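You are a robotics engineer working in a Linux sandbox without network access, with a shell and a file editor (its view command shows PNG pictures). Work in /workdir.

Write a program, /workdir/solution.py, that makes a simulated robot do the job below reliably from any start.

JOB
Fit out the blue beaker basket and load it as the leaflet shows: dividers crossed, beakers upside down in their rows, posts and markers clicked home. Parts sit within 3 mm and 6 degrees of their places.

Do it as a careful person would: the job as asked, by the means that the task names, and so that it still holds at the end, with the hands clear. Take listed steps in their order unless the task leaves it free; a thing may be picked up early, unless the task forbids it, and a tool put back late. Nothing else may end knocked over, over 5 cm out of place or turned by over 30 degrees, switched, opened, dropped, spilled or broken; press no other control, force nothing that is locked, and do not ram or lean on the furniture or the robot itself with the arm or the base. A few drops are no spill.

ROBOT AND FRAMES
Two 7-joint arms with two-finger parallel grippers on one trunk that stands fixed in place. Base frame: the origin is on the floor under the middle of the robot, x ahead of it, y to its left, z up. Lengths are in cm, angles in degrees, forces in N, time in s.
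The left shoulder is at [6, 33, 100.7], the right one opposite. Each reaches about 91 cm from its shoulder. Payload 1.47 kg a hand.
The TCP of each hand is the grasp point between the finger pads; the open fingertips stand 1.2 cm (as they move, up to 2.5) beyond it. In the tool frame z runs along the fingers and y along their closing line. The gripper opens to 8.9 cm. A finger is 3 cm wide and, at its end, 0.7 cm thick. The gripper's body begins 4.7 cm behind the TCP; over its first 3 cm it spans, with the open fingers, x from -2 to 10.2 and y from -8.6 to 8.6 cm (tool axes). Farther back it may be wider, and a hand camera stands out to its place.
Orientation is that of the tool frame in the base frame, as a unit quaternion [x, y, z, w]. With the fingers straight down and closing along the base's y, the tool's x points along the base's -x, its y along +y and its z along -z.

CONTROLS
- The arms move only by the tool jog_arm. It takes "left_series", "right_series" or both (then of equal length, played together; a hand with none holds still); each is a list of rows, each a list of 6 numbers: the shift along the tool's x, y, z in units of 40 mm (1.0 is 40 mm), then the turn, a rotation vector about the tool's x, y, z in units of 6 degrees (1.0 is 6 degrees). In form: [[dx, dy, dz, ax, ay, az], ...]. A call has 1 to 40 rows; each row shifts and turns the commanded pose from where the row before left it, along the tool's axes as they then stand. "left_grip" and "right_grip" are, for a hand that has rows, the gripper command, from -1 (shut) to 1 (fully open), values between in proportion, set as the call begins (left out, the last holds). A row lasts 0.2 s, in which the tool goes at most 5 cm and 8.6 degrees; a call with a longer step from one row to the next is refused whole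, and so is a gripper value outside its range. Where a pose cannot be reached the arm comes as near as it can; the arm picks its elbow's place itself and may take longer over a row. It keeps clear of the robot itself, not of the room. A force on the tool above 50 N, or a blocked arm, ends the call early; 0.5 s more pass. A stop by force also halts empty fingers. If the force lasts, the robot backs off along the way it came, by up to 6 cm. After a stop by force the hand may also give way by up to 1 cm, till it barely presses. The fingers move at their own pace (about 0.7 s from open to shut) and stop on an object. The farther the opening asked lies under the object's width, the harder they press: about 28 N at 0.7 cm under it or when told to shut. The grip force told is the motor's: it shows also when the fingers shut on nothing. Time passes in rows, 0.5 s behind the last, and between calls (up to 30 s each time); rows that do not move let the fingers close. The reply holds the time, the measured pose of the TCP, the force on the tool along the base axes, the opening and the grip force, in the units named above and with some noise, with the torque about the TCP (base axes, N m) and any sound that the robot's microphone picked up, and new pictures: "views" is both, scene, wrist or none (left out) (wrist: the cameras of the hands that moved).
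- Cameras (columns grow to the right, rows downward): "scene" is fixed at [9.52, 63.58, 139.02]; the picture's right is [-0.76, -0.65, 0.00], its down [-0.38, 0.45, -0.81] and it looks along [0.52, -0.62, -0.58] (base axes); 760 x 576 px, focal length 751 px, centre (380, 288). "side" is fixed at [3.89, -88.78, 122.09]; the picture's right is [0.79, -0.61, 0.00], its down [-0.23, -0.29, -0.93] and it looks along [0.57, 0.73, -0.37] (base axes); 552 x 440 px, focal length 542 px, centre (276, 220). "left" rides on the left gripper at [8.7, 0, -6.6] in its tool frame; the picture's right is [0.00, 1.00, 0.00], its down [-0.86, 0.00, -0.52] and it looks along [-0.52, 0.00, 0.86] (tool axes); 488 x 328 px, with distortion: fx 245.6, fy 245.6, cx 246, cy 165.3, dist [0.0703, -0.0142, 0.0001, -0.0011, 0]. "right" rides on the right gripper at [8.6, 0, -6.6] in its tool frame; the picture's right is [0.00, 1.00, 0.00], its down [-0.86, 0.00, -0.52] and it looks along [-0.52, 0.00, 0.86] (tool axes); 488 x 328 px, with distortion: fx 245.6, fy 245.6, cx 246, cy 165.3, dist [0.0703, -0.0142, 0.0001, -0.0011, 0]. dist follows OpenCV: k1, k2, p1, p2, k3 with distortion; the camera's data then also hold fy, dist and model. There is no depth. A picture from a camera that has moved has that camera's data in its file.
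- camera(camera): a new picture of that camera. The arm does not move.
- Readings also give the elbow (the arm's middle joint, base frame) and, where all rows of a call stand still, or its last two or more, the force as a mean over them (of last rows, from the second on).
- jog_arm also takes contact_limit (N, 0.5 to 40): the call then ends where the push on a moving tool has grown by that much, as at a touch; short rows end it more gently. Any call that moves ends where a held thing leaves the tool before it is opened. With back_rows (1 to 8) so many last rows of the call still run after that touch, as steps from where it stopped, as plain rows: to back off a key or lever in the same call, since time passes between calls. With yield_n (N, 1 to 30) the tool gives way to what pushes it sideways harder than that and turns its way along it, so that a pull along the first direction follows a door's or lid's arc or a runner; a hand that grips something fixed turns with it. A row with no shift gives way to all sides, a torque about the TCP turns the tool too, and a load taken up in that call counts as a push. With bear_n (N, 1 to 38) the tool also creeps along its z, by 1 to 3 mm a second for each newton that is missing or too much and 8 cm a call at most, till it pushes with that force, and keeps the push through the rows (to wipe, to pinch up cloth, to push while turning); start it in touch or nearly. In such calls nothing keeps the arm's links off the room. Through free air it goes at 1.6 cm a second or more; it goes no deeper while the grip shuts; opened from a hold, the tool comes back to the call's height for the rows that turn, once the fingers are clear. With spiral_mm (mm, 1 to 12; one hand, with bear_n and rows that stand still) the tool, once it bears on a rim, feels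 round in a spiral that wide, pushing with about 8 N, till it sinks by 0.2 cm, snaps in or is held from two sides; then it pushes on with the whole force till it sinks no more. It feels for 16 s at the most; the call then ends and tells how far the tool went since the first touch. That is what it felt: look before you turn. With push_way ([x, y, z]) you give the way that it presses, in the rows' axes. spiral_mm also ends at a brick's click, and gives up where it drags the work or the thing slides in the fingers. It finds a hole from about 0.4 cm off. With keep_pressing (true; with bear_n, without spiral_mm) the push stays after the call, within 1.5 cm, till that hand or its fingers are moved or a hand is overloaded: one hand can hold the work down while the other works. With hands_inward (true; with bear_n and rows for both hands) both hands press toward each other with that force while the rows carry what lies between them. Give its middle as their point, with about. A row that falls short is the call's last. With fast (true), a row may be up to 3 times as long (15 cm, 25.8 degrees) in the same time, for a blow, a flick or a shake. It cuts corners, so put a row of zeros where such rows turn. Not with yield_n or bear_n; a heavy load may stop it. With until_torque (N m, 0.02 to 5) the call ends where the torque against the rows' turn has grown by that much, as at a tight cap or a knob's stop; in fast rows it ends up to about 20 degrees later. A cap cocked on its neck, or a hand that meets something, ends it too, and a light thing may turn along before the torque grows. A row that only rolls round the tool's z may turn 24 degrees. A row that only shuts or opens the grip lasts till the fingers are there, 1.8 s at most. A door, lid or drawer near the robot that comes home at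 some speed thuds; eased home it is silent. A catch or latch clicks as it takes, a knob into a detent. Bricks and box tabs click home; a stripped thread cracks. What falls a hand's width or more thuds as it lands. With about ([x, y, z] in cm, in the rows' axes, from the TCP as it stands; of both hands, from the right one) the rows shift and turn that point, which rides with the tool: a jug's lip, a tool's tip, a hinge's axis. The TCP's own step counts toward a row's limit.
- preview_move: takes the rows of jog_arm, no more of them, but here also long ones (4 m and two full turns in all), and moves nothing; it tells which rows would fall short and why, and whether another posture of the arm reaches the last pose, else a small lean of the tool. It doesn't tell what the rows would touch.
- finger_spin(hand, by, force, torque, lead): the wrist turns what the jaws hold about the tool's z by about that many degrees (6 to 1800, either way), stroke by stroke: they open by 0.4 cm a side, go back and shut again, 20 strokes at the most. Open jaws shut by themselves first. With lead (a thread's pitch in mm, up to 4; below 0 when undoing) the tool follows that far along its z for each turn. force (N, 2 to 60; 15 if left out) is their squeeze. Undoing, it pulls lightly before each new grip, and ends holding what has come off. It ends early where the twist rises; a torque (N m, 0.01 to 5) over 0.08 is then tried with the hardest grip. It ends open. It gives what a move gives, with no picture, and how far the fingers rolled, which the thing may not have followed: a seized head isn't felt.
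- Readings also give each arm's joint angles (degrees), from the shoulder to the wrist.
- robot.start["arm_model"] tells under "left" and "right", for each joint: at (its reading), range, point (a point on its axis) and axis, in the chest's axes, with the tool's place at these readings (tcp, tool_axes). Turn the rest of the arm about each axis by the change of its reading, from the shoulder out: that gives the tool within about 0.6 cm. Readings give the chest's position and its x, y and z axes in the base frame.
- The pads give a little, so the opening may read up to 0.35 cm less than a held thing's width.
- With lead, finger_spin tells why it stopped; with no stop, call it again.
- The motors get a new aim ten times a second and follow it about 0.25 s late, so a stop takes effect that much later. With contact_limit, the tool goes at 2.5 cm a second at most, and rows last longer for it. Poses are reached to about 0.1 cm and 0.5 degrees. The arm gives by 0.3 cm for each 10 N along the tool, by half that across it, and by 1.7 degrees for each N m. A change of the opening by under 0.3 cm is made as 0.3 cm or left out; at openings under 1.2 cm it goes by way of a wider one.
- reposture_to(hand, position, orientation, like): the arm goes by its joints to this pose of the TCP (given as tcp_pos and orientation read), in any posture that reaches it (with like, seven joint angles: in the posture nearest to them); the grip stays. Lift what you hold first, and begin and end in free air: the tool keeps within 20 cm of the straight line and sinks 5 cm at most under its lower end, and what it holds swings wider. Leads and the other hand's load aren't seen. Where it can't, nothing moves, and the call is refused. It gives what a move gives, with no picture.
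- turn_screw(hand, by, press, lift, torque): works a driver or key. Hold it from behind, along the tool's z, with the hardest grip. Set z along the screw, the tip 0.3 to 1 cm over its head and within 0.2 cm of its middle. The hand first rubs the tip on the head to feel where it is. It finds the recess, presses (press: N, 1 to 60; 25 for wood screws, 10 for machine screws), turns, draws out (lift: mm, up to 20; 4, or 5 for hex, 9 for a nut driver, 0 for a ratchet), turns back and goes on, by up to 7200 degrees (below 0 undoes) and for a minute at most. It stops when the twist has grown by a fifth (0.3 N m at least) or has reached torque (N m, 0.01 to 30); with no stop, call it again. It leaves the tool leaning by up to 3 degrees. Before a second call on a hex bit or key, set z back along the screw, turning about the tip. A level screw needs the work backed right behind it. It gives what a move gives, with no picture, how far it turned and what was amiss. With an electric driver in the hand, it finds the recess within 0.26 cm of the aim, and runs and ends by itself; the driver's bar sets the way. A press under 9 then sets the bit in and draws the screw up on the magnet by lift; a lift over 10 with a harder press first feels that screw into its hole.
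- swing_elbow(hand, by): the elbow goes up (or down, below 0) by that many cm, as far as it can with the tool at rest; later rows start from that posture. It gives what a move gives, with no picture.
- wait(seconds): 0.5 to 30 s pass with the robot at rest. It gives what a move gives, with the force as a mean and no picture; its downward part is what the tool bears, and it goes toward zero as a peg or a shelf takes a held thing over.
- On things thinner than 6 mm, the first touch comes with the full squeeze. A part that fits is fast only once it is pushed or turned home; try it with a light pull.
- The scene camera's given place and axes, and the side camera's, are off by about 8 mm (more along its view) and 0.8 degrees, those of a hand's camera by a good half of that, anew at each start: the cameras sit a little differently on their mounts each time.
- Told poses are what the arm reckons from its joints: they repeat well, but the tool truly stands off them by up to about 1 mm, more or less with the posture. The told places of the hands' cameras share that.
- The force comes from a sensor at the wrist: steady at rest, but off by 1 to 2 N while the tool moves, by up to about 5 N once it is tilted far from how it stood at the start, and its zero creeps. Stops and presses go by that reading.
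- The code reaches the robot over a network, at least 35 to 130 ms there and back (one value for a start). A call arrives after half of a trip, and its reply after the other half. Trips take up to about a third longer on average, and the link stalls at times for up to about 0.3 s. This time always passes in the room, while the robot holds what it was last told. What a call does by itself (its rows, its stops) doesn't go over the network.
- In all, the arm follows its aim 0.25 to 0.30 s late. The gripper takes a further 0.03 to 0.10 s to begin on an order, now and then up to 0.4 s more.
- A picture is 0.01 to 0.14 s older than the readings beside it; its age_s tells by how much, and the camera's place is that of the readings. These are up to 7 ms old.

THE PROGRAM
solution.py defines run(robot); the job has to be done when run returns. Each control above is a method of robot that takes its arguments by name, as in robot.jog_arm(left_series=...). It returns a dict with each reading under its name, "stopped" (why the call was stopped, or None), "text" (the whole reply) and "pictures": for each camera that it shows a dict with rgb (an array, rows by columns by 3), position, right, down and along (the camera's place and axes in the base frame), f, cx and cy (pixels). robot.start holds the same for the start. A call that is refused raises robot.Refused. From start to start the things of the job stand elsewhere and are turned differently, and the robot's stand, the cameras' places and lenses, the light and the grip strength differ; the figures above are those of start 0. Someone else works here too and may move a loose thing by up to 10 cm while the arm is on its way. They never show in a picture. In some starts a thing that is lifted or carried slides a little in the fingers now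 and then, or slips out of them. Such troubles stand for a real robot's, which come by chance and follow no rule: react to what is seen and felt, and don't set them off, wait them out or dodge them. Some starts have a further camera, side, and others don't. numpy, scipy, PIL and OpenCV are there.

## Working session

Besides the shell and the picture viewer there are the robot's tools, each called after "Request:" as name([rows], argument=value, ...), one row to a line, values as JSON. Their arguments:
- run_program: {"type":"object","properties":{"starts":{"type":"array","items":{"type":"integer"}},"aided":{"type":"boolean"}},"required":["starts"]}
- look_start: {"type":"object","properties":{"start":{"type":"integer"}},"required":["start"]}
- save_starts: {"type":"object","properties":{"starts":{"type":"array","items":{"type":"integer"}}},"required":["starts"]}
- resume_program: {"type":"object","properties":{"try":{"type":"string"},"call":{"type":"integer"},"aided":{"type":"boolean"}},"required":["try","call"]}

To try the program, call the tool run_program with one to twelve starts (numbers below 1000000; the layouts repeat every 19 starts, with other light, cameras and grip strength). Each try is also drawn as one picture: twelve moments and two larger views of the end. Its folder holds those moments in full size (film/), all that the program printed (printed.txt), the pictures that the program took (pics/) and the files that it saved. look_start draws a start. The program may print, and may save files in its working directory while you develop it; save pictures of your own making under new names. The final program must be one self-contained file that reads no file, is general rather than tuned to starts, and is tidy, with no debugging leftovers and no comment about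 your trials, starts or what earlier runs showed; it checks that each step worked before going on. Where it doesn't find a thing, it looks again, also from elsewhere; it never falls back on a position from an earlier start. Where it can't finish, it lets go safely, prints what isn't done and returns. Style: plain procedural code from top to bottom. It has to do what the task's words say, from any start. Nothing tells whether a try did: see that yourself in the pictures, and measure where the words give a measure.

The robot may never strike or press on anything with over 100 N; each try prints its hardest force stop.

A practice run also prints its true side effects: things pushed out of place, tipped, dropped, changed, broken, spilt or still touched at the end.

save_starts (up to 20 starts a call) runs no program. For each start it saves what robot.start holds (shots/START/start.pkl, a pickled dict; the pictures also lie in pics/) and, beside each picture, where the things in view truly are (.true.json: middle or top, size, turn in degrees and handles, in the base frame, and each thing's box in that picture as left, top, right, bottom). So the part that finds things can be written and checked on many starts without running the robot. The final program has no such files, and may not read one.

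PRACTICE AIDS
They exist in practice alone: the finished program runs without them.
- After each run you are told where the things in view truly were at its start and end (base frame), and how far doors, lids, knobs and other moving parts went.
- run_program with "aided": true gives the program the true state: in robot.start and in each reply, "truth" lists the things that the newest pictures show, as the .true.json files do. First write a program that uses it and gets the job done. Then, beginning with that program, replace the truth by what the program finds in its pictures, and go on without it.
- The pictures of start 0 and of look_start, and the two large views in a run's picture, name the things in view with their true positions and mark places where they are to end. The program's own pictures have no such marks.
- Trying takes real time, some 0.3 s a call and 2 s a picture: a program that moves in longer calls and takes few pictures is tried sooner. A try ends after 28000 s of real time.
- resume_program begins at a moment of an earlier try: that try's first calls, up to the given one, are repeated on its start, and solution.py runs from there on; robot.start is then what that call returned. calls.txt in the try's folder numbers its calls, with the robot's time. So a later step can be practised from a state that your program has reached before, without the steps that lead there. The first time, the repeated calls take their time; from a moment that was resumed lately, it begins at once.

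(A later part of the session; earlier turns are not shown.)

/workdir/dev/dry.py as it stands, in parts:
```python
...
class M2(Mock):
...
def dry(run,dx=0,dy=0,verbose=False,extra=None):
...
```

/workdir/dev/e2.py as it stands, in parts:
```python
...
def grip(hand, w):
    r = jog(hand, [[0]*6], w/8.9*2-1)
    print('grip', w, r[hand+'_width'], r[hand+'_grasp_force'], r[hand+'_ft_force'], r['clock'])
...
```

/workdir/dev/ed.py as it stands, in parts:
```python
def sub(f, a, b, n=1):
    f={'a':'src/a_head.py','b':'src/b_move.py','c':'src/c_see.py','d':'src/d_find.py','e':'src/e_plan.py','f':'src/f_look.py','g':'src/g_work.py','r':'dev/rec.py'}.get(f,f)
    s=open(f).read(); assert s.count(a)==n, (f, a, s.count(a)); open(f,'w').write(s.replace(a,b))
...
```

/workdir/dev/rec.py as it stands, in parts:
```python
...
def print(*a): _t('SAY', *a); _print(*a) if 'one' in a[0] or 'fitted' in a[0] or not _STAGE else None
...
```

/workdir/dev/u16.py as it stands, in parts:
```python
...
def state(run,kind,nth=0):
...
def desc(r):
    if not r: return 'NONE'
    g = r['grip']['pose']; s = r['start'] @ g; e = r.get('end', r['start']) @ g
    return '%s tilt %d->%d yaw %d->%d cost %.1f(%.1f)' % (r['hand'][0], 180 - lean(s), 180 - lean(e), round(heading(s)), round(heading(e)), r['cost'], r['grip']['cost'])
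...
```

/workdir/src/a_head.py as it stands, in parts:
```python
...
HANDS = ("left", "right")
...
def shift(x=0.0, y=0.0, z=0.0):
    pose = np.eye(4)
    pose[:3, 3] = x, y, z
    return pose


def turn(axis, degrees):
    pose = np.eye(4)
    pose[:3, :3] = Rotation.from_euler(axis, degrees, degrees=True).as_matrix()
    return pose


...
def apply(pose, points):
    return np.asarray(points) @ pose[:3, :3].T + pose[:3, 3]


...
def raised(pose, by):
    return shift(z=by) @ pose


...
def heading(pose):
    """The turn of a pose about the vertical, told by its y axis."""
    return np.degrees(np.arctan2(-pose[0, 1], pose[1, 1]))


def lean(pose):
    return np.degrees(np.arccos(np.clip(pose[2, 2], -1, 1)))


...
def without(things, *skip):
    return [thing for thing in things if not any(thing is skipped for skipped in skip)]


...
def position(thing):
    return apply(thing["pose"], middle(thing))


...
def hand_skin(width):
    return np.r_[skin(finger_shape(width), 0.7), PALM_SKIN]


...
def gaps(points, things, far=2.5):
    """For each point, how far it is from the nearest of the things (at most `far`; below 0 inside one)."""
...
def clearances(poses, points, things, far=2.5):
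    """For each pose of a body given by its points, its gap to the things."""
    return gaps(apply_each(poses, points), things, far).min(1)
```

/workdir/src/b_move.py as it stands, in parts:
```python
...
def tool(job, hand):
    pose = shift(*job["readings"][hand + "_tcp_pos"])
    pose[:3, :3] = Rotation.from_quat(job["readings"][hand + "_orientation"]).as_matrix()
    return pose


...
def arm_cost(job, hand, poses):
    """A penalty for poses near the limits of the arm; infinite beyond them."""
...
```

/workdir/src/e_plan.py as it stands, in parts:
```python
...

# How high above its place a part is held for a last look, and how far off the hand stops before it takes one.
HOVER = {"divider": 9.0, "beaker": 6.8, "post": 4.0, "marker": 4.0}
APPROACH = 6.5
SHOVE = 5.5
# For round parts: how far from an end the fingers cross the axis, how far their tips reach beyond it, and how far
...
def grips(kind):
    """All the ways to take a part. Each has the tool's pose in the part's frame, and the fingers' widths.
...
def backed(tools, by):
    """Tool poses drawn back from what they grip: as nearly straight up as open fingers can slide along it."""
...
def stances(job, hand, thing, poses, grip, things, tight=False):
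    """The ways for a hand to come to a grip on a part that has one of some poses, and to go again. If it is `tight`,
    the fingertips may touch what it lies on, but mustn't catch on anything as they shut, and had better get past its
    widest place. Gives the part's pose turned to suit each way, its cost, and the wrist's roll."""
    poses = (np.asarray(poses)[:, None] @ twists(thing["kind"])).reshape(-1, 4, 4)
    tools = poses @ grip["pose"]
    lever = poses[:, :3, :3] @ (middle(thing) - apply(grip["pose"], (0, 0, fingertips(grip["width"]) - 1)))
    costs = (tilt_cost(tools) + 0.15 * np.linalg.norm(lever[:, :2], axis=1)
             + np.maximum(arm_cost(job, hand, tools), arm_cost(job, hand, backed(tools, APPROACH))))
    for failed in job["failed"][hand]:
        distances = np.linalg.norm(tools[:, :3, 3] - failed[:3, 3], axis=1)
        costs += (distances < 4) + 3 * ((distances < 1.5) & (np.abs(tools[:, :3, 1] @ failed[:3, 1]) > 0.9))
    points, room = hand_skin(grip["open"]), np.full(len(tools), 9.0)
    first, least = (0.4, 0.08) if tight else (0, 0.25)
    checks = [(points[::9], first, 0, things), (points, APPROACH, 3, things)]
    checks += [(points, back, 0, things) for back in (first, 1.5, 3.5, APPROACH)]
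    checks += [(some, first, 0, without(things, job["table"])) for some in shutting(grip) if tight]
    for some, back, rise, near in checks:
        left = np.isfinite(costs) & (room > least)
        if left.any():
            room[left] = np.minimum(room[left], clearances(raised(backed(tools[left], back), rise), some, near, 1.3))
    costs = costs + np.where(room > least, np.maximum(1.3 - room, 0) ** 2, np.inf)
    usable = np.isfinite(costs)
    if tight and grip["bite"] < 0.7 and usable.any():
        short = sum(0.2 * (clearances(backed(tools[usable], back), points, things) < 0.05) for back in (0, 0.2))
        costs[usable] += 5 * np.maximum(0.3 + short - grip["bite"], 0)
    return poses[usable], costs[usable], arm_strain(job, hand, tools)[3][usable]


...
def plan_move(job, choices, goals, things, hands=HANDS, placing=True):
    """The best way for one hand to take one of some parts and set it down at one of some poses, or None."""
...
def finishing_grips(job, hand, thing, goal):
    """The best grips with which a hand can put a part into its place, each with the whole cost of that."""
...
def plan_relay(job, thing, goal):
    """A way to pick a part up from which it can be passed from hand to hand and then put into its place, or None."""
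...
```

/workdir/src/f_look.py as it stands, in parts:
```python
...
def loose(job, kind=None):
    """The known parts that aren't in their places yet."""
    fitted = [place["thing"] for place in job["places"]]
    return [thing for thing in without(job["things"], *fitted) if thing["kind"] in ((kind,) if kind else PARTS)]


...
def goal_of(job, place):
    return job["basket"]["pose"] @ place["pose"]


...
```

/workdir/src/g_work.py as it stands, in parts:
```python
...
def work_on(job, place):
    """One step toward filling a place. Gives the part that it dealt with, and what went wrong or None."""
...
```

```bash
cd /workdir && cat dev/off.py | head -30; cat > dev/r1.py <<'EOF'
exec(open('dev/u16.py').read().split("if __name__")[0])
import time
for run in ('048_start201','029_start125'):
  for nth in ((0,1,2) if '048' in run else (0,)):
    job,pl=state(run,'post',nth); goal=goal_of(job,pl)
    print(run,nth,'shoulder',{h:job['shoulder'][h].round(1) for h in HANDS},'goal',goal[:3,3].round(1))
    for h in HANDS:
        print('  direct',h,desc(plan_move(job,loose(job,'post'),[goal],job['things'],(h,))))
    for t in loose(job,'post'):
        t0=time.time(); r=plan_relay(job,t,goal)
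        print('  relay',position(t).round(1),'fallen' in t,desc(r),round(time.time()-t0,1))
    print('  finishing',{h:[round(c,1) for c,g in finishing_grips(job,h,t,goal)][:8] for h in HANDS})
EOF
python dev/r1.py
```

```text
import sys,glob,pickle,time,os
os.chdir('/workdir')
for f in sorted(x[:-3] for x in os.listdir('src') if x.endswith('.py')): exec(compile(open(f'src/{f}.py').read(),f'src/{f}.py','exec'))
np.set_printoptions(suppress=True,linewidth=200,precision=2)
RUNS=sorted(glob.glob('runs/00[56]_*'))
def load(d):
    s,l=pickle.load(open(d+'/log.pkl','rb'))
    job={'readings':dict(s),'things':[],'held':{h:None for h in HANDS},'balance':{},'heard':'','start':s}
    job['mount']={h:inverse(tool(job,h))@told_pose(s['pictures'][h]) for h in HANDS}
    job['shoulder']={h:np.array(s["chest position"]) + s["arm_model"][h]["point"][1] for h in HANDS}
    job['first']=[new_picture(job,c,p) for c,p in s['pictures'].items()]
    pics=[]
    for n,k,r in l:
        job['readings'].update(r)
        for c,p in (r.get('pictures') or {}).items():
            pics.append(new_picture(job,c,p)); pics[-1]['truth']=r.get('truth')
    return job,pics,s['truth']
def true_things(truth):
    out=[]
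    for t in truth:
        k={'beaker basket':'basket','stacking post':'post'}.get(t['name'],t['name'])
        p=shift(t['centre'][0],t['centre'][1],t['foot_top_z'][0])@turn('z',t['yaw']+(90 if k=='basket' else 0))
        if k=='basket': p=p@shift(.35)
        out.append(new_thing(k,p))
    return out
def px(picture,X):
    flat=flatten(apply(inverse(picture['pose']),X)); k1,k2,p1,p2,k3=picture['dist']; x,y=flat.T; r=x*x+y*y; g=1+r*(k1+r*(k2+r*k3))
    return np.c_[x*g+2*p1*x*y+p2*(r+2*x*x),y*g+p1*(r+2*y*y)+2*p2*x*y]*picture['focal']+picture['centre']
def overlay(picture,things,allthings=None,S=2,meas=True):
    im=cv2.resize(np.clip(picture['rgb'],0,255).astype(np.uint8),None,fx=S,fy=S,interpolation=cv2.INTER_CUBIC)
048_start201 0 shoulder {'left': array([  6. ,  33. , 100.7]), 'right': array([  6. , -33. , 100.7])} goal [ 80.6 -13.1  75.9]
  direct left l tilt 50->49 yaw 170->120 cost 7.9(1.9)
  direct right r tilt 54->54 yaw 0->-50 cost 8.2(1.9)
  relay [52.6 27.  79. ] False NONE 11.4
  relay [52.6 31.2 79. ] False NONE 6.1
  relay [52.6 35.4 79. ] False NONE 5.2
  relay [52.6 39.6 79. ] False NONE 6.2
  finishing {'left': [], 'right': []}
048_start201 1 shoulder {'left': array([  6. ,  33. , 100.7]), 'right': array([  6. , -33. , 100.7])} goal [ 80.6 -13.1  75.9]
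  direct left l tilt 50->50 yaw 140->120 cost 7.7(1.9)
  direct right NONE
  relay [52.7 26.9 79. ] False NONE 10.4
  relay [52.7 31.1 79. ] False NONE 7.6
  relay [52.6 35.3 79. ] False NONE 8.7
  relay [55.1 37.3 75.5] True NONE 2.7
  finishing {'left': [], 'right': []}
048_start201 2 shoulder {'left': array([  6. ,  33. , 100.7]), 'right': array([  6. , -33. , 100.7])} goal [ 80.7 -13.1  75.9]
  direct left l tilt 50->50 yaw 160->120 cost 7.7(1.9)
  direct right NONE
  relay [52.7 26.9 79.1] False NONE 11.8
  relay [52.6 31.1 79. ] False NONE 7.9
  relay [52.5 35.4 79. ] False NONE 9.4
  relay [73.2 28.5 75.3] True NONE 4.5
  finishing {'left': [], 'right': []}
029_start125 0 shoulder {'left': array([  6. ,  33. , 100.7]), 'right': array([  6. , -33. , 100.7])} goal [ 80.3 -13.   76. ]
  direct left l tilt 45->45 yaw 180->140 cost 6.1(1.0)
  direct right r tilt 45->45 yaw 180->140 cost 5.6(1.0)
  relay [52.7 31.  79.1] False l tilt 4->4 yaw 90->90 cost 6.0(0.0) 9.2
  relay [52.7 26.9 79.1] False l tilt 4->4 yaw 90->90 cost 6.0(0.0) 12.3
  relay [52.7 35.3 79.1] False l tilt 4->4 yaw 90->90 cost 6.0(0.0) 7.8
  relay [52.7 39.4 79.1] False l tilt 4->4 yaw 90->90 cost 6.0(0.0) 9.0
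  finishing {'left': [np.float64(3.7), np.float64(4.0), np.float64(4.6), np.float64(4.6)], 'right': [np.float64(3.5), np.float64(3.5), np.float64(3.9), np.float64(4.4), np.float64(4.4), np.float64(4.9)]}
```

```bash
cd /workdir && cat > dev/r2.py <<'EOF'
exec(open('dev/u16.py').read().split("if __name__")[0])
for run in ('048_start201','029_start125','020_start106','016_start87'):
    job,pl=state(run,'post',0); goal=goal_of(job,pl)
    print(run,'goal',goal[:3,3].round(2), 'basket', job['basket']['pose'][:3,3], round(heading(job['basket']['pose']),2))
    for t in job['things']:
        if t['kind'] in ('leaflet','shade','wall','table','holder'): print('   ',t['kind'],t['pose'][:3,3].round(2),round(heading(t['pose']),2))
    t=loose(job,'post')[0]
    for skip in (None,'leaflet','shade','wall',('leaflet','shade')):
        things=[q for q in job['things'] if q is not t and not (skip and q['kind'] in skip)]
        out={}
        for h in HANDS:
            best=[]
            for g in grips('post'):
                if g['placing']:
                    e,c,_=stances(job,h,t,[goal],g,things)
                    if len(c): p=e[c.argmin()]@g['pose']; best.append((round(float(g['cost']+c.min()),1),round(180-lean(p)),round(heading(p)),g['cost']))
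            out[h]=sorted(best)[:3]
        print('  skip',skip,out)
EOF
python dev/r2.py; grep -n "leaflet\|shade" src/*.py | grep -v "^src/a_"
```

```text
048_start201 goal [ 80.64 -13.07  75.95] basket [67.39 -0.01 73.95] 0.41
    table [45.16 44.03 73.95] -0.02
    wall [45.16 44.03 73.95] -0.02
    leaflet [ 69.83 -15.56  73.95] 0.49
    holder [52.62 33.27 74.53] 0.03
  skip None {'left': [(5.1, 55, -50, 1.9), (5.1, 55, 130, 1.9), (5.2, 50, 120, 1.9)], 'right': [(5.4, 55, -50, 1.9), (5.4, 55, 130, 1.9)]}
  skip leaflet {'left': [(2.5, 45, 140, 0.5), (2.6, 45, 140, 0.35), (2.6, 45, 150, 0.0)], 'right': [(0.4, 20, -140, 0.0), (0.4, 20, -10, 0.0), (0.4, 25, -150, 0.0)]}
  skip shade {'left': [(5.1, 55, -50, 1.9), (5.1, 55, 130, 1.9), (5.2, 50, 120, 1.9)], 'right': [(5.4, 55, -50, 1.9), (5.4, 55, 130, 1.9)]}
  skip wall {'left': [(5.1, 55, -50, 1.9), (5.1, 55, 130, 1.9), (5.2, 50, 120, 1.9)], 'right': [(5.4, 55, -50, 1.9), (5.4, 55, 130, 1.9)]}
  skip ('leaflet', 'shade') {'left': [(2.5, 45, 140, 0.5), (2.6, 45, 140, 0.35), (2.6, 45, 150, 0.0)], 'right': [(0.4, 20, -140, 0.0), (0.4, 20, -10, 0.0), (0.4, 25, -150, 0.0)]}
029_start125 goal [ 80.29 -12.97  75.96] basket [67.08  0.12 73.96] 0.27
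    table [45.18 43.92 73.96] -0.05
    wall [45.18 43.92 73.96] -0.05
    leaflet [ 70.07 -15.73  73.96] 0.17
    holder [52.71 33.15 74.58] -0.11
  skip None {'left': [(3.7, 45, 130, 1.0), (3.7, 50, 140, 1.0), (4.0, 45, -50, 1.0)], 'right': [(3.5, 45, -40, 1.0), (3.5, 45, 140, 1.0), (3.7, 50, 140, 1.0)]}
  skip leaflet {'left': [(2.3, 45, 140, 0.5), (2.4, 45, 140, 0.35), (2.4, 45, 150, 0.0)], 'right': [(0.3, 20, -150, 0.0), (0.3, 20, -10, 0.0), (0.4, 25, -140, 0.0)]}
  skip shade {'left': [(3.7, 45, 130, 1.0), (3.7, 50, 140, 1.0), (4.0, 45, -50, 1.0)], 'right': [(3.5, 45, -40, 1.0), (3.5, 45, 140, 1.0), (3.7, 50, 140, 1.0)]}
  skip wall {'left': [(3.7, 45, 130, 1.0), (3.7, 50, 140, 1.0), (4.0, 45, -50, 1.0)], 'right': [(3.5, 45, -40, 1.0), (3.5, 45, 140, 1.0), (3.7, 50, 140, 1.0)]}
  skip ('leaflet', 'shade') {'left': [(2.3, 45, 140, 0.5), (2.4, 45, 140, 0.35), (2.4, 45, 150, 0.0)], 'right': [(0.3, 20, -150, 0.0), (0.3, 20, -10, 0.0), (0.4, 25, -140, 0.0)]}
020_start106 goal [ 80.36 -12.9   76.  ] basket [67.15  0.19 74.  ] 0.25
    table [45.28 43.99 74.  ] -0.11
    wall [45.28 43.99 74.  ] -0.11
    leaflet [ 70.16 -15.7   74.  ] -0.21
    holder [52.68 33.27 74.6 ] -0.0
  skip None {'left': [(3.4, 45, 130, 0.35), (3.4, 50, 130, 0.5), (3.5, 45, 140, 1.0)], 'right': [(3.0, 35, -40, 1.0), (3.1, 40, -40, 1.0), (3.3, 35, -40, 1.3)]}
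  skip leaflet {'left': [(2.3, 45, 140, 0.5), (2.3, 45, 150, 0.0), (2.4, 45, 140, 0.35)], 'right': [(0.3, 20, -150, 0.0), (0.4, 20, -10, 0.0), (0.4, 25, -150, 0.0)]}
  skip shade {'left': [(3.4, 45, 130, 0.35), (3.4, 50, 130, 0.5), (3.5, 45, 140, 1.0)], 'right': [(3.0, 35, -40, 1.0), (3.1, 40, -40, 1.0), (3.3, 35, -40, 1.3)]}
  skip wall {'left': [(3.4, 45, 130, 0.35), (3.4, 50, 130, 0.5), (3.5, 45, 140, 1.0)], 'right': [(3.0, 35, -40, 1.0), (3.1, 40, -40, 1.0), (3.3, 35, -40, 1.3)]}
  skip ('leaflet', 'shade') {'left': [(2.3, 45, 140, 0.5), (2.3, 45, 150, 0.0), (2.4, 45, 140, 0.35)], 'right': [(0.3, 20, -150, 0.0), (0.4, 20, -10, 0.0), (0.4, 25, -150, 0.0)]}
016_start87 goal [ 80.24 -13.31  76.  ] basket [67.06 -0.18 74.  ] 0.1
    table [45.22 43.89 74.  ] -0.07
    wall [45.22 43.89 74.  ] -0.07
    leaflet [ 70.23 -15.79  74.  ] -0.14
    holder [52.77 33.19 74.59] -0.1
  skip None {'left': [(3.9, 50, 130, 1.0), (4.8, 50, -50, 1.9), (4.8, 50, 130, 1.9)], 'right': [(4.0, 50, 130, 1.0), (4.9, 50, -50, 1.9), (4.9, 50, 130, 1.9)]}
  skip leaflet {'left': [(2.4, 45, 140, 0.5), (2.4, 45, 150, 0.0), (2.5, 45, 140, 0.35)], 'right': [(0.3, 20, -150, 0.0), (0.3, 20, -10, 0.0), (0.4, 25, -150, 0.0)]}
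  skip shade {'left': [(3.9, 50, 130, 1.0), (4.8, 50, -50, 1.9), (4.8, 50, 130, 1.9)], 'right': [(4.0, 50, 130, 1.0), (4.9, 50, -50, 1.9), (4.9, 50, 130, 1.9)]}
  skip wall {'left': [(3.9, 50, 130, 1.0), (4.8, 50, -50, 1.9), (4.8, 50, 130, 1.9)], 'right': [(4.0, 50, 130, 1.0), (4.9, 50, -50, 1.9), (4.9, 50, 130, 1.9)]}
  skip ('leaflet', 'shade') {'left': [(2.4, 45, 140, 0.5), (2.4, 45, 150, 0.0), (2.5, 45, 140, 0.35)], 'right': [(0.3, 20, -150, 0.0), (0.3, 20, -10, 0.0), (0.4, 25, -150, 0.0)]}
src/c_see.py:20:    "leaflet": ((-0.05, -0.2, 4.8), (0.15, 0.02, 6.0)),
src/d_find.py:75:    """The table, the wall behind it and the leaflet, each looked for where it belongs beside the basket."""
src/d_find.py:79:    page = new_thing("leaflet", table["pose"] @ shift(25, -59.5, 0), LEAFLET_PAGE)
src/d_find.py:82:    return [table, new_thing("wall", table["pose"]), new_thing("leaflet", page["pose"])]
src/d_find.py:93:def in_shade(job, kind, points):
src/d_find.py:94:    """Which points lie behind the leaflet, where the shadows would be taken for a dark part."""
src/d_find.py:95:    shade = [new_thing("shade", thing["pose"]) for thing in job["things"] if thing["kind"] == "leaflet"]
src/d_find.py:96:    return gaps(points, shade if kind == "post" else []) < 0
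src/d_find.py:127:    poses = poses[(suits.max(0) > 0.7) & free & ~in_shade(job, kind, poses[:, :3, 3])]
src/d_find.py:218:    votes[in_shade(job, kind, grid)] = 0
src/d_find.py:243:        if gaps(apply(thing["pose"], body), job["things"]).min() > -0.5 and not in_shade(job, kind, position(thing)):
src/e_plan.py:17:    """What goes where in the basket's frame, in the leaflet's order."""
src/f_look.py:84:        job["things"] = [new_thing("wall", table), new_thing("leaflet", table @ shift(25, -57, 0))]
```

View /workdir/runs/048_start201/film.png

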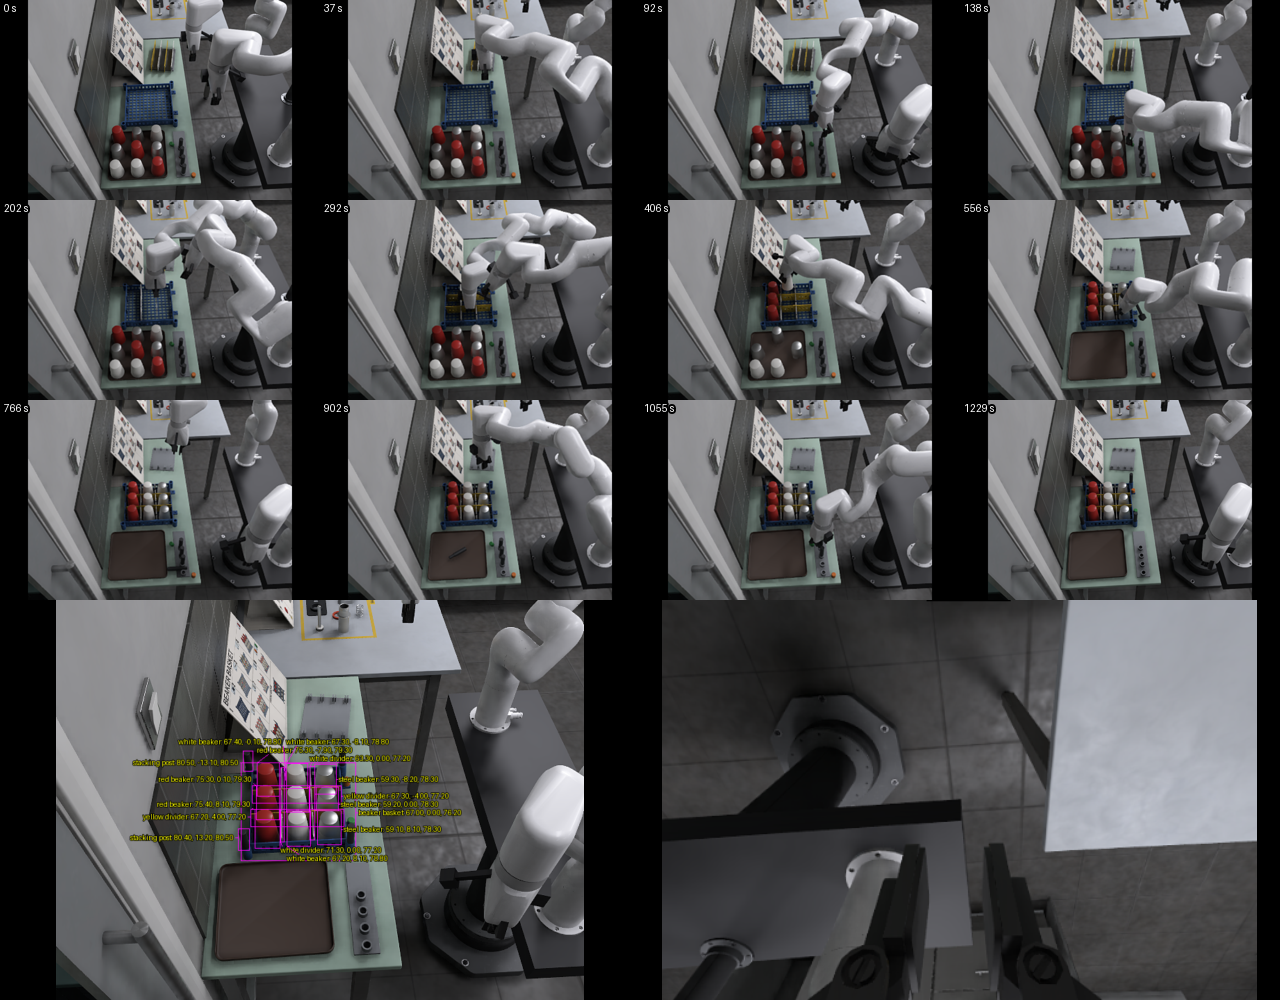

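```bash
cd /workdir && sed -n 200,330p src/a_head.py; sed -n 60,92p src/d_find.py
```

```text
def middle(thing):
    """The middle of a thing, in its own frame."""
    corners = np.array([part[end] for part in thing["shape"] for end in ("low", "high")])
    return (corners.min(0) + corners.max(0)) / 2


def position(thing):
    return apply(thing["pose"], middle(thing))


def upside_down(kind):
    return shift(z=HEIGHT[kind]) @ turn("x", 180)


def fingertips(width):
    """How far the fingertips stand beyond the TCP: the fingers swing forward as they close."""
    return 1.2 + np.sqrt(5.5 ** 2 - (width / 2 - 0.9) ** 2) - 4.2


@functools.cache
def finger_shape(width):
    tip, pad = fingertips(width), width / 2
    parts = []
    for side in (-1, 1):
        blade = [(1.25, 0, 0), (1.25, 0.7, 0), (1.5, 0, 0.3), (1.5, 0.7, 0.3), (1.5, 0, 4.0), (1.5, 1.1, 4.0)]
        knuckle = [(1.5, 0.2, 4.0), (1.5, 1.6, 3.9), (1.2, 3.1, 5.5), (1.2, 3.2, 6.7), (1.5, 0.5, 5.5)]
        link = [(0.9, 3.2, 5.6), (0.9, 4.2, 7.0), (0.9, 4.0, 9.5), (0.9, 0.8, 7.0)]
        parts += [solid([(k * x, side * (pad + y), tip - z) for x, y, z in corners for k in (-1, 1)])
                  for corners in (blade, knuckle, link)]
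    return parts


def palm_shape():
    """The gripper's body, the box on its back, the camera with its bracket, and the wrist."""
    body = [(k * x, side * y, z) for x, y, z in ((2.0, 3.5, -4.7), (3.4, 5.3, -9.0), (3.8, 4.2, -15.0))
            for k in (-1, 1) for side in (-1, 1)]
    mount = shift(8.7, 0, -6.6) @ turn("y", -31)
    camera = apply(mount, list(itertools.product((-1.5, 1.5), (-1.6, 1.6), (-2.2, 0.9))))
    bracket = [(x, y, z + k) for x, z in ((3.0, -11.5), (9.0, -7.8)) for y in (-0.6, 0.6) for k in (-0.6, 0.6)]
    return [solid(body), box((-6.3, -3.0), (-2.2, 2.2), (-12.5, -7.0)), solid(camera), solid(bracket),
            revolved([(4.6, -15.0), (4.6, -30.0)], sides=12)]


def body_points(thing, count):
    """Some points just under a thing's surface, in its own frame."""
    triangles = np.concatenate([part["triangles"] for part in thing["shape"]])
    chance = np.random.default_rng(0)
    area = np.linalg.norm(np.cross(triangles[:, 1] - triangles[:, 0], triangles[:, 2] - triangles[:, 0]), axis=1)
    chosen = triangles[chance.choice(len(area), count, p=area / area.sum())]
    points = np.einsum("nk,nkj->nj", chance.dirichlet((1, 1, 1), count), chosen)
    return middle(thing) + 0.85 * (points - middle(thing))


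def skin(parts, spacing=0.9):
    """Points spread over the surface of some solids, their corners and edges included."""
    points = []
    for a, b, c in np.concatenate([part["triangles"] for part in parts]):
        n = int(np.ceil(max(np.linalg.norm(a - b), np.linalg.norm(b - c), np.linalg.norm(c - a)) / spacing))
        points += [(i * a + j * b + (n - i - j) * c) / n for i in range(n + 1) for j in range(n + 1 - i)]
    points = np.r_[np.concatenate([part["triangles"].reshape(-1, 3) for part in parts]), points]
    return points[np.unique(np.round(points / (0.7 * spacing)), axis=0, return_index=True)[1]]


PALM = palm_shape()
PALM_SKIN = np.r_[skin(PALM[:4], 1.1), skin(PALM[4:], 2.0)]


@functools.cache
def hand_skin(width):
    return np.r_[skin(finger_shape(width), 0.7), PALM_SKIN]


@functools.cache
def part_skin(kind):
    return skin(SHAPES[kind], 0.6)


def hand_at(pose, width):
    return new_thing("hand", pose, finger_shape(round(width, 1)) + PALM)


def gaps(points, things, far=2.5):
    """For each point, how far it is from the nearest of the things (at most `far`; below 0 inside one)."""
    flat = points.reshape(-1, 3)
    gap = np.full(len(flat), far)
    bounds = flat.min(0, initial=np.inf) - far, flat.max(0, initial=-np.inf) + far
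    for thing in things:
        lows, highs = (np.array([part[end] for part in thing["shape"]]) for end in ("low", "high"))
        centre = apply(thing["pose"], (lows.min(0) + highs.max(0)) / 2)
        half = np.abs(thing["pose"][:3, :3]) @ (highs.max(0) - lows.min(0)) / 2
        if (centre + half < bounds[0]).any() or (centre - half > bounds[1]).any():
            continue
        near = np.flatnonzero(flat[:, 2] < centre[2] + half[2] + far)
        for axis in (0, 1):
            near = near[np.abs(flat[near, axis] - centre[axis]) < half[axis] + far]
        local = (flat[near] - thing["pose"][:3, 3]) @ thing["pose"][:3, :3]
        reached = ((lows - far < local.max(0, initial=-np.inf)) & (highs + far > local.min(0, initial=np.inf))).all(1)
        for part in itertools.compress(thing["shape"], reached):
            close = np.flatnonzero(local[:, 2] < part["high"][2] + far)
            close = close[((local[close] > part["low"] - far) & (local[close] < part["high"] + far)).all(1)]
            if len(close):
                distance = (local[close] @ part["planes"][:, :3].T + part["planes"][:, 3]).max(1)
                gap[near[close]] = np.minimum(gap[near[close]], distance)
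    return gap.reshape(points.shape[:-1])


def clearances(poses, points, things, far=2.5):
    """For each pose of a body given by its points, its gap to the things."""
    return gaps(apply_each(poses, points), things, far).min(1)

        basket = first @ nudge(np.r_[x[:3], 0, 0, x[3]])
        errors = [x[4:] / np.tile((0.03, 0.02, 0.03, 0.4, 0.4, 0.4), 2)]
        for picture, seen in sightings:
            step = nudge(x[4:].reshape(2, 6)[HANDS.index(picture["camera"])])
            corrected = picture["tool"] @ step @ inverse(picture["tool"]) @ seen
            errors.append(as_step(inverse(basket) @ corrected) / (0.06, 0.06, 0.06, 0.12, 0.12, 0.1))
        return np.concatenate(errors)

    x = least_squares(mismatch, np.zeros(16), loss="soft_l1", f_scale=2.0).x
    for hand, step in zip(HANDS, x[4:].reshape(2, 6)):
        job["mount"][hand] = nudge(step) @ job["mount"][hand]
    return first @ nudge(np.r_[x[:3], 0, 0, x[3]]), np.abs(mismatch(x)[12:]).max()


def find_scenery(basket, pictures):
    """The table, the wall behind it and the leaflet, each looked for where it belongs beside the basket."""
    level = shift(*basket["pose"][:3, 3])
    table = new_thing("table", level @ shift(-22, 44, 0))
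    fit(table, pictures, [basket], (3, 3, 0, 0, 0, 2), (20, 12, 6, 3, 2))
    page = new_thing("leaflet", table["pose"] @ shift(25, -59.5, 0), LEAFLET_PAGE)
    page["pose"] = best_pose(page, around(page["pose"], 8, 1.0, (-6, -3, 0, 3, 6)), pictures, [], 0.9)
    fit(page, pictures, [basket], (2, 2, 0, 0, 0, 2), (8, 5, 3, 2))
    return [table, new_thing("wall", table["pose"]), new_thing("leaflet", page["pose"])]


def on_table(job, step, rise):
    """Upright poses at some height all over the table, short of the dark wall behind it."""
    depth = TABLE_DEPTH - 3
    centre = job["table"]["pose"] @ shift(depth / 2, -TABLE_LENGTH / 2, rise)
    poses = around(centre, TABLE_LENGTH / 2, step)
    return poses[np.abs(apply(inverse(centre), poses[:, :3, 3])[:, 0]) < depth / 2]
```

```bash
cd /workdir && cat > dev/r3.py <<'EOF'
exec(open('dev/u16.py').read().split("if __name__")[0])
job,pl=state('048_start201','post',0); goal=goal_of(job,pl)
t=loose(job,'post')[0]; things=without(job['things'],t)
leaf=[q for q in things if q['kind']=='leaflet']
rows=[]
for h in HANDS:
  for g in grips('post'):
    if not g['placing'] or g['cost']>0.55: continue
    tools=goal@np.array([turn('z',a) for a in range(0,360,2)])@g['pose']
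    ac=np.maximum(arm_cost(job,h,tools),arm_cost(job,h,backed(tools,APPROACH)))
    ok=np.isfinite(ac)
    if not ok.any(): continue
    tools=tools[ok]; ac=ac[ok]
    for w in (g['open'],):
        pts=hand_skin(w)
        R=np.array([clearances(raised(backed(tools,b),r),pts,things,1.3) for b,r in ((0,0),(1.5,0),(3.5,0),(6.5,0),(6.5,3))])
        k=R.min(0).argmax(); j=R[:,k].argmin(); b,r=((0,0),(1.5,0),(3.5,0),(6.5,0),(6.5,3))[j]
        P=apply(raised(backed(tools[k],b),r),pts); d=gaps(P,things)
        R2=min(clearances([raised(backed(tools[k],b),r)],hand_skin(2.4),things,1.3)[0] for b,r in ((0,0),(1.5,0),(3.5,0),(6.5,0),(6.5,3)))
        rows.append((R[:,k].min(),h,g['cost'],round(180-lean(tools[k])),round(heading(tools[k])),round(ac[k],2),R[:,k],round(R2,2),pts[d.argmin()],P[d.argmin()]))
for r in sorted(rows,key=lambda r:-r[0])[:24]: print(*r[1:])
EOF
python dev/r3.py
```

```text
left 0.5 50 124 0.79 [0.02 0.81 0.78 0.07 0.01] 0.02 [1.25 2.3  2.46] [ 79.39 -15.32  92.31]
left 0.5 55 130 0.16 [ 0.11  0.7   0.7   0.05 -0.06] 0.11 [1.25 2.3  2.46] [ 79.59 -15.39  92.41]
right 0.5 55 130 0.32 [ 0.11  0.7   0.7   0.05 -0.06] 0.11 [1.25 2.3  2.46] [ 79.59 -15.39  92.41]
right 0.5 50 128 0.88 [ 0.34  0.72  0.64  0.07 -0.07] 0.15 [1.25 2.3  2.46] [ 79.55 -15.4   92.31]
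right 0.3 35 -48 1.04 [ 0.27  0.27  0.36  0.35 -0.08] 0.18 [-1.38 -2.37  1.69] [ 79.76 -15.62  90.5 ]
left 0.35 45 130 0.99 [-0.06 -0.06  0.46  0.22 -0.09] -0.06 [1.25 2.3  2.46] [ 79.62 -15.42  91.79]
right 0.35 45 130 0.67 [-0.06 -0.06  0.46  0.22 -0.09] -0.06 [1.25 2.3  2.46] [ 79.62 -15.42  91.79]
left 0.35 45 -50 1.01 [ 0.13  0.55  0.73  0.21 -0.09] 0.13 [-1.25 -2.3   2.46] [ 79.62 -15.42  91.79]
right 0.35 45 -50 0.67 [ 0.13  0.55  0.73  0.21 -0.09] 0.13 [-1.25 -2.3   2.46] [ 79.62 -15.42  91.79]
right 0.35 40 -50 1.02 [ 0.5   0.63  0.69  0.16 -0.1 ] 0.14 [-1.25 -2.3   2.46] [ 79.62 -15.42  91.64]
left 0.5 55 -48 0.18 [-0.11  0.09  0.67  0.12 -0.1 ] -0.11 [ 9.28 -1.6  -6.11] [71.39 -5.31 79.2 ]
right 0.5 55 -48 0.08 [-0.11  0.09  0.67  0.12 -0.1 ] -0.11 [ 9.28 -1.6  -6.11] [71.39 -5.31 79.2 ]
left 0.5 50 -52 0.53 [-0.11  0.02  0.2   0.07 -0.07] -0.11 [10.48  1.6  -6.65] [73.59 -1.6  79.68]
right 0.5 50 -52 0.88 [-0.11  0.02  0.2   0.07 -0.07] -0.11 [10.48  1.6  -6.65] [73.59 -1.6  79.68]
right 0.3 40 -46 0.33 [-0.11  0.38  0.46  0.31 -0.09] -0.11 [ 2.   -0.88 -4.7 ] [76.2  -9.78 83.84]
left 0.5 45 130 1.02 [-0.12  0.04  0.43  0.17 -0.15] -0.12 [1.25 2.3  2.46] [ 79.67 -15.48  92.21]
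left 0.5 45 -50 1.04 [ 0.46  0.59  0.74  0.15 -0.15] 0.08 [-1.25 -2.3   2.46] [ 79.67 -15.48  92.21]
right 0.5 45 130 0.71 [-0.12  0.04  0.43  0.17 -0.15] -0.12 [1.25 2.3  2.46] [ 79.67 -15.48  92.21]
right 0.5 45 -50 0.71 [ 0.46  0.59  0.74  0.15 -0.15] 0.08 [-1.25 -2.3   2.46] [ 79.67 -15.48  92.21]
right 0.35 35 -48 1.08 [ 0.65  0.73  0.67  0.23 -0.15] 0.1 [-1.5  -2.3   2.16] [ 79.73 -15.48  91.89]
left 0.5 60 130 0.05 [-0.18  0.16  0.81  0.09 -0.01] -0.18 [-2.   -1.17 -4.7 ] [77.12 -7.13 83.77]
left 0.5 60 -50 0.05 [-0.18 -0.09  0.52  0.09 -0.01] -0.18 [ 2.   -1.75 -4.7 ] [74.9  -9.02 83.77]
right 0.5 60 130 0.29 [-0.18  0.16  0.81  0.09 -0.01] -0.18 [-2.   -1.17 -4.7 ] [77.12 -7.13 83.77]
right 0.5 60 -50 0.29 [-0.18 -0.09  0.52  0.09 -0.01] -0.18 [ 2.   -1.75 -4.7 ] [74.9  -9.02 83.77]
```

```bash
cd /workdir && cat dev/ed.py; sed -n 40,90p dev/dry.py; cat dev/mock.py; grep -n "stances(" src/*.py; grep -n "4\.5" src/*.py
```

```text
def sub(f, a, b, n=1):
    f={'a':'src/a_head.py','b':'src/b_move.py','c':'src/c_see.py','d':'src/d_find.py','e':'src/e_plan.py','f':'src/f_look.py','g':'src/g_work.py','r':'dev/rec.py'}.get(f,f)
    s=open(f).read(); assert s.count(a)==n, (f, a, s.count(a)); open(f,'w').write(s.replace(a,b))
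def between(f, a, b, new):
    f={'a':'src/a_head.py','b':'src/b_move.py','c':'src/c_see.py','d':'src/d_find.py','e':'src/e_plan.py','f':'src/f_look.py','g':'src/g_work.py','r':'dev/rec.py'}.get(f,f)
    s=open(f).read(); assert s.count(a)==1, (f,a,s.count(a)); i=s.index(a); j=s.index(b,i+1) if b else len(s); open(f,'w').write(s[:i]+new+s[j:])
_take=take
def take(job,plan):
    job['robot'].width=plan['grip']['width']; job['desc']=plan['thing']['kind']+' '+desc(plan); return _take(job,plan)
def set_down(job,hand,pose):
    t=job['held'][hand]; tr=carry(job,hand,raised(pose,3.0))
    if tr: return tr
    lead(job,hand,pose,1,3); let_go(job,hand); t['pose']=pose; t.pop('fallen',None); job['desc']+=' ASIDE %s'%pose[:3,3].round(1)
def dry(run,dx=0,dy=0,verbose=False,extra=None):
    job,_=state(run,'white divider'); job['shoulder']={h:job['shoulder'][h]+(dx,dy,0) for h in HANDS}
    job['aim']={h:tool(job,h) for h in HANDS}
    if extra: extra(job)
    job['robot']=M2(job); job['robot'].low=[]; out=[]
    for place in job['places']:
        if not loose(job,place['kind']): out.append('(no %s)'%place['kind']); continue
        while place['thing'] is None and place['tries']<4:
            place['tries']+=1; job['desc']=''; t0=time.time(); r0=job['robot'].rows
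            thing,tr=work_on(job,place)
            cost=float(job['desc'].split('cost ')[1].split('(')[0]) if job['desc'] else 0
            if verbose or tr or job['robot'].low or cost>4 or 'ASIDE' in job['desc']:
                out.append('%s | %s %s | rows %d %.0fs %s'%(place['kind'],job['desc'],tr or '',job['robot'].rows-r0,time.time()-t0,job['robot'].low[:2] or ''))
            job['robot'].low=[]
            if tr:
                for h in HANDS:
                    t=job['held'][h]
                    if t is not None:
                        job['held'][h]=None; t['pose']=t['came from']; set_fingers(job,h,3); job['robot'].check=False; glide(job,h,[raised(job['aim'][h],6)]); job['robot'].check=True
    print(run,dx,dy,'rows',job['robot'].rows); [print('    ',o) for o in out]; sys.stdout.flush()
if __name__=='__main__':
    for a in sys.argv[1:]:
        a=a.split(','); dry(a[0],*[float(x) for x in a[1:]])
exec(open('dev/off2.py').read())
class Mock:
    class Refused(Exception): pass
    def __init__(s,job): s.job=job; s.pose={h:tool(job,h) for h in HANDS}; s.rows=0; s.path=[]; s.w={h:opening(job,h) for h in HANDS}
    def reply(s):
        r={'stopped':None,'text':''}
        for h in HANDS:
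            r[h+'_tcp_pos']=s.pose[h][:3,3].tolist(); r[h+'_orientation']=Rotation.from_matrix(s.pose[h][:3,:3]).as_quat().tolist(); r[h+'_width']=s.w[h]; r[h+'_ft_force']=[0,0,0]
        return r
    def jog_arm(s,**k):
        for h in HANDS:
            for row in k.get(h+'_series',[]):
                s.pose[h]=s.pose[h]@nudge(np.array(row)*[4,4,4,6,6,6]); s.rows+=1
                t=s.job['held'][h]
                if t is not None: s.path.append(apply(s.pose[h]@t['in hand'],middle(t)))
            if h+'_grip' in k: s.w[h]=(k[h+'_grip']+1)/2*FULL_OPEN
        return s.reply()
    def preview_move(s,**k): return {'text':''}
    def reposture_to(s,hand,position,orientation,like):
        s.pose[hand]=shift(*position); s.pose[hand][:3,:3]=Rotation.from_quat(orientation).as_matrix(); return s.reply()
src/e_plan.py:103:def stances(job, hand, thing, poses, grip, things, tight=False):
src/e_plan.py:141:        job["stances"][key] = stances(job, hand, thing, [thing["pose"]], grip, others, "fallen" in thing)
src/e_plan.py:158:        ends, end_costs, end_rolls = stances(job, hand, choices[0], goals, grip, at_goal, not placing)
src/e_plan.py:188:            costs = stances(job, hand, thing, [goal], grip, without(job["things"], thing))[1]
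src/g_work.py:360:        ends, costs, _ = stances(job, hand, thing, [goal], thing["grip"], without(job["things"], thing))
src/a_head.py:23:FLOOR, WALL_TOP, WALL_IN, WALL_OUT = 0.5, 4.52, 12.13, 12.49
src/a_head.py:163:LEAFLET_PAGE = [prism(((0, 0), (14.4, 26.7), (14.5, 26.7), (0.1, 0)), (0, -42.4), 1.0)]
src/c_see.py:23:    "tray": ((0.1, -0.18, 3.4), (0.2, -0.08, 4.5)),
src/e_plan.py:202:        for step, ahead, away in ((9, 0, 0), (1, 0, 0), (1, 2, 0), (1, 4.5, 0), (1, 0, 2), (1, 0, 4.5)):
src/g_work.py:24:    glide(job, hand, [backed(job["aim"][hand], 4.5)], 1.2)
```

```bash
cd /workdir && cp -r src old/src_pre5 && python - <<'EOF'
exec(open('dev/ed.py').read())
sub('e','''# How high above its place a part is held for a last look, and how far off the hand stops before it takes one.
HOVER = {"divider": 9.0, "beaker": 6.8, "post": 4.0, "marker": 4.0}
APPROACH = 6.5
''','''# How high above its place a part is held for a last look, how far off the hand stops before it takes one, and how
# far it draws back after letting go.
HOVER = {"divider": 9.0, "beaker": 6.8, "post": 4.0, "marker": 4.0}
APPROACH, RETREAT = 6.5, 4.5
''')
sub('e','''def stances(job, hand, thing, poses, grip, things, tight=False):
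    """The ways for a hand to come to a grip on a part that has one of some poses, and to go again. If it is `tight`,
    the fingertips may touch what it lies on, but mustn't catch on anything as they shut, and had better get past its
    widest place. Gives the part's pose turned to suit each way, its cost, and the wrist's roll."""
''','''def stances(job, hand, thing, poses, grip, things, tight=False, loaded=True):
    """The ways for a hand to come to a grip on a part that has one of some poses, and to go again. It comes `loaded`
    with the part, or else open. If it is `tight`, the fingertips may touch what the part lies on, but mustn't catch on
    anything as they shut, and had better get past its widest place. Gives the part's pose turned to suit each way,
    its cost, and the wrist's roll."""
''')
sub('e','''    checks = [(points[::9], first, 0, things), (points, APPROACH, 3, things)]
    checks += [(points, back, 0, things) for back in (first, 1.5, 3.5, APPROACH)]
''','''    coming = hand_skin(grip["width"]) if loaded else points
    checks = [(points[::9], first, 0, things), (coming, APPROACH, 3, things), (coming, APPROACH, 0, things)]
    checks += [(points, back, 0, things) for back in (first, 1.5, 3.0, RETREAT)]
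''')
sub('e','''[thing["pose"]], grip, others, "fallen" in thing)''','''[thing["pose"]], grip, others, "fallen" in thing, False)''')
sub('g','''backed(job["aim"][hand], 4.5)''','''backed(job["aim"][hand], RETREAT)''')
EOF
cat > dev/r4.py <<'EOF'
import sys
SRC=sys.argv[1]
src=open('dev/dry.py').read().split("if __name__=='__main__':\n    for a in")[0]
exec(src)
if SRC!='src':
    exec(open(SRC+'/e_plan.py').read())
def trial(run,dx,dy):
    job,pl=state(run,'post',0); job['aim']={h:tool(job,h) for h in HANDS}
    leaf=[t for t in job['things'] if t['kind']=='leaflet'][0]; leaf['pose']=shift(dx,dy)@leaf['pose']
    job['robot']=M2(job); job['robot'].low=[]; out=[]
    for k in range(2):
        place=next(p for p in job['places'] if p['thing'] is None); job['desc']=''; place['tries']=1
        plan=plan_move(job,loose(job,'post'),[goal_of(job,place)],job['things'])
        if not plan: out.append('NONE'); break
        thing,tr=work_on(job,place); out.append('%s %s %s'%(job['desc'],tr or '',job['robot'].low[:1] or '')); job['robot'].low=[]
        if tr: break
    print(run[4:],dx,dy,' || '.join(out),flush=True)
def look_before_placing(job,hand,both): return None
for run,dx,dy in [('048_start201',0,0),('048_start201',-.2,.1),('048_start201',-.3,.25),('048_start201',-.5,.4),('048_start201',.2,-.15),('029_start125',0,0),('020_start106',0,0),('016_start87',0,0)]:
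    trial(run,dx,dy)
EOF
(python dev/r4.py src > /tmp/new.txt 2>&1 &) ; python dev/r4.py old/src_pre5 > /tmp/old.txt 2>&1; sleep 20; echo OLD; cat /tmp/old.txt; echo NEW; cat /tmp/new.txt
```

```text
OLD
start201 0 0 post l tilt 50->49 yaw 170->120 cost 7.9(1.9)   || post l tilt 20->20 yaw 120->140 cost 1.3(0.0)  
start201 -0.2 0.1 post l tilt 50->49 yaw 170->120 cost 8.1(1.9)   || post l tilt 20->20 yaw 120->140 cost 1.3(0.0)  
start201 -0.3 0.25 post l tilt 54->54 yaw 170->120 cost 8.5(1.9)   || post l tilt 20->20 yaw 120->140 cost 1.3(0.0)  
start201 -0.5 0.4 NONE
start201 0.2 -0.15 post r tilt 45->45 yaw 0->-50 cost 6.3(1.0)   || post l tilt 20->20 yaw -60->-40 cost 1.4(0.0)  
start125 0 0 post r tilt 45->45 yaw 180->140 cost 5.6(1.0)   || post l tilt 20->20 yaw -110->-180 cost 1.3(0.0)  
start106 0 0 post r tilt 35->35 yaw 0->-40 cost 4.8(1.0)   || post l tilt 20->20 yaw -120->-180 cost 1.3(0.0)  
start87 0 0 post r tilt 50->50 yaw 180->130 cost 6.5(1.0)   || post l tilt 20->20 yaw -110->-180 cost 1.3(0.0)  
NEW
start201 0 0 post r tilt 40->40 yaw 10->-40 cost 5.0(1.0)   || post l tilt 20->20 yaw -60->-40 cost 1.4(0.0)  
start201 -0.2 0.1 post r tilt 40->40 yaw 10->-40 cost 5.1(1.0)   || post l tilt 20->20 yaw -60->-40 cost 1.4(0.0)  
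start201 -0.3 0.25 post r tilt 45->45 yaw 0->-50 cost 6.4(1.0)   || post l tilt 20->20 yaw -60->-40 cost 1.4(0.0)  
start201 -0.5 0.4 post r tilt 40->40 yaw 10->-50 cost 6.4(1.3)   || post l tilt 20->20 yaw -60->-40 cost 1.4(0.0)  
start201 0.2 -0.15 post r tilt 40->40 yaw 10->-40 cost 4.2(0.3)   || post l tilt 20->20 yaw -60->-40 cost 1.4(0.0)  
start125 0 0 post r tilt 35->35 yaw 10->-40 cost 3.9(0.3)   || post l tilt 20->20 yaw -110->-180 cost 1.3(0.0)  
start106 0 0 post r tilt 35->35 yaw 10->-40 cost 3.8(0.3)   || post l tilt 20->20 yaw -120->-180 cost 1.3(0.0)  
start87 0 0 post r tilt 40->40 yaw 0->-40 cost 4.7(0.3)   || post l tilt 20->20 yaw -110->-180 cost 1.3(0.0)  
```

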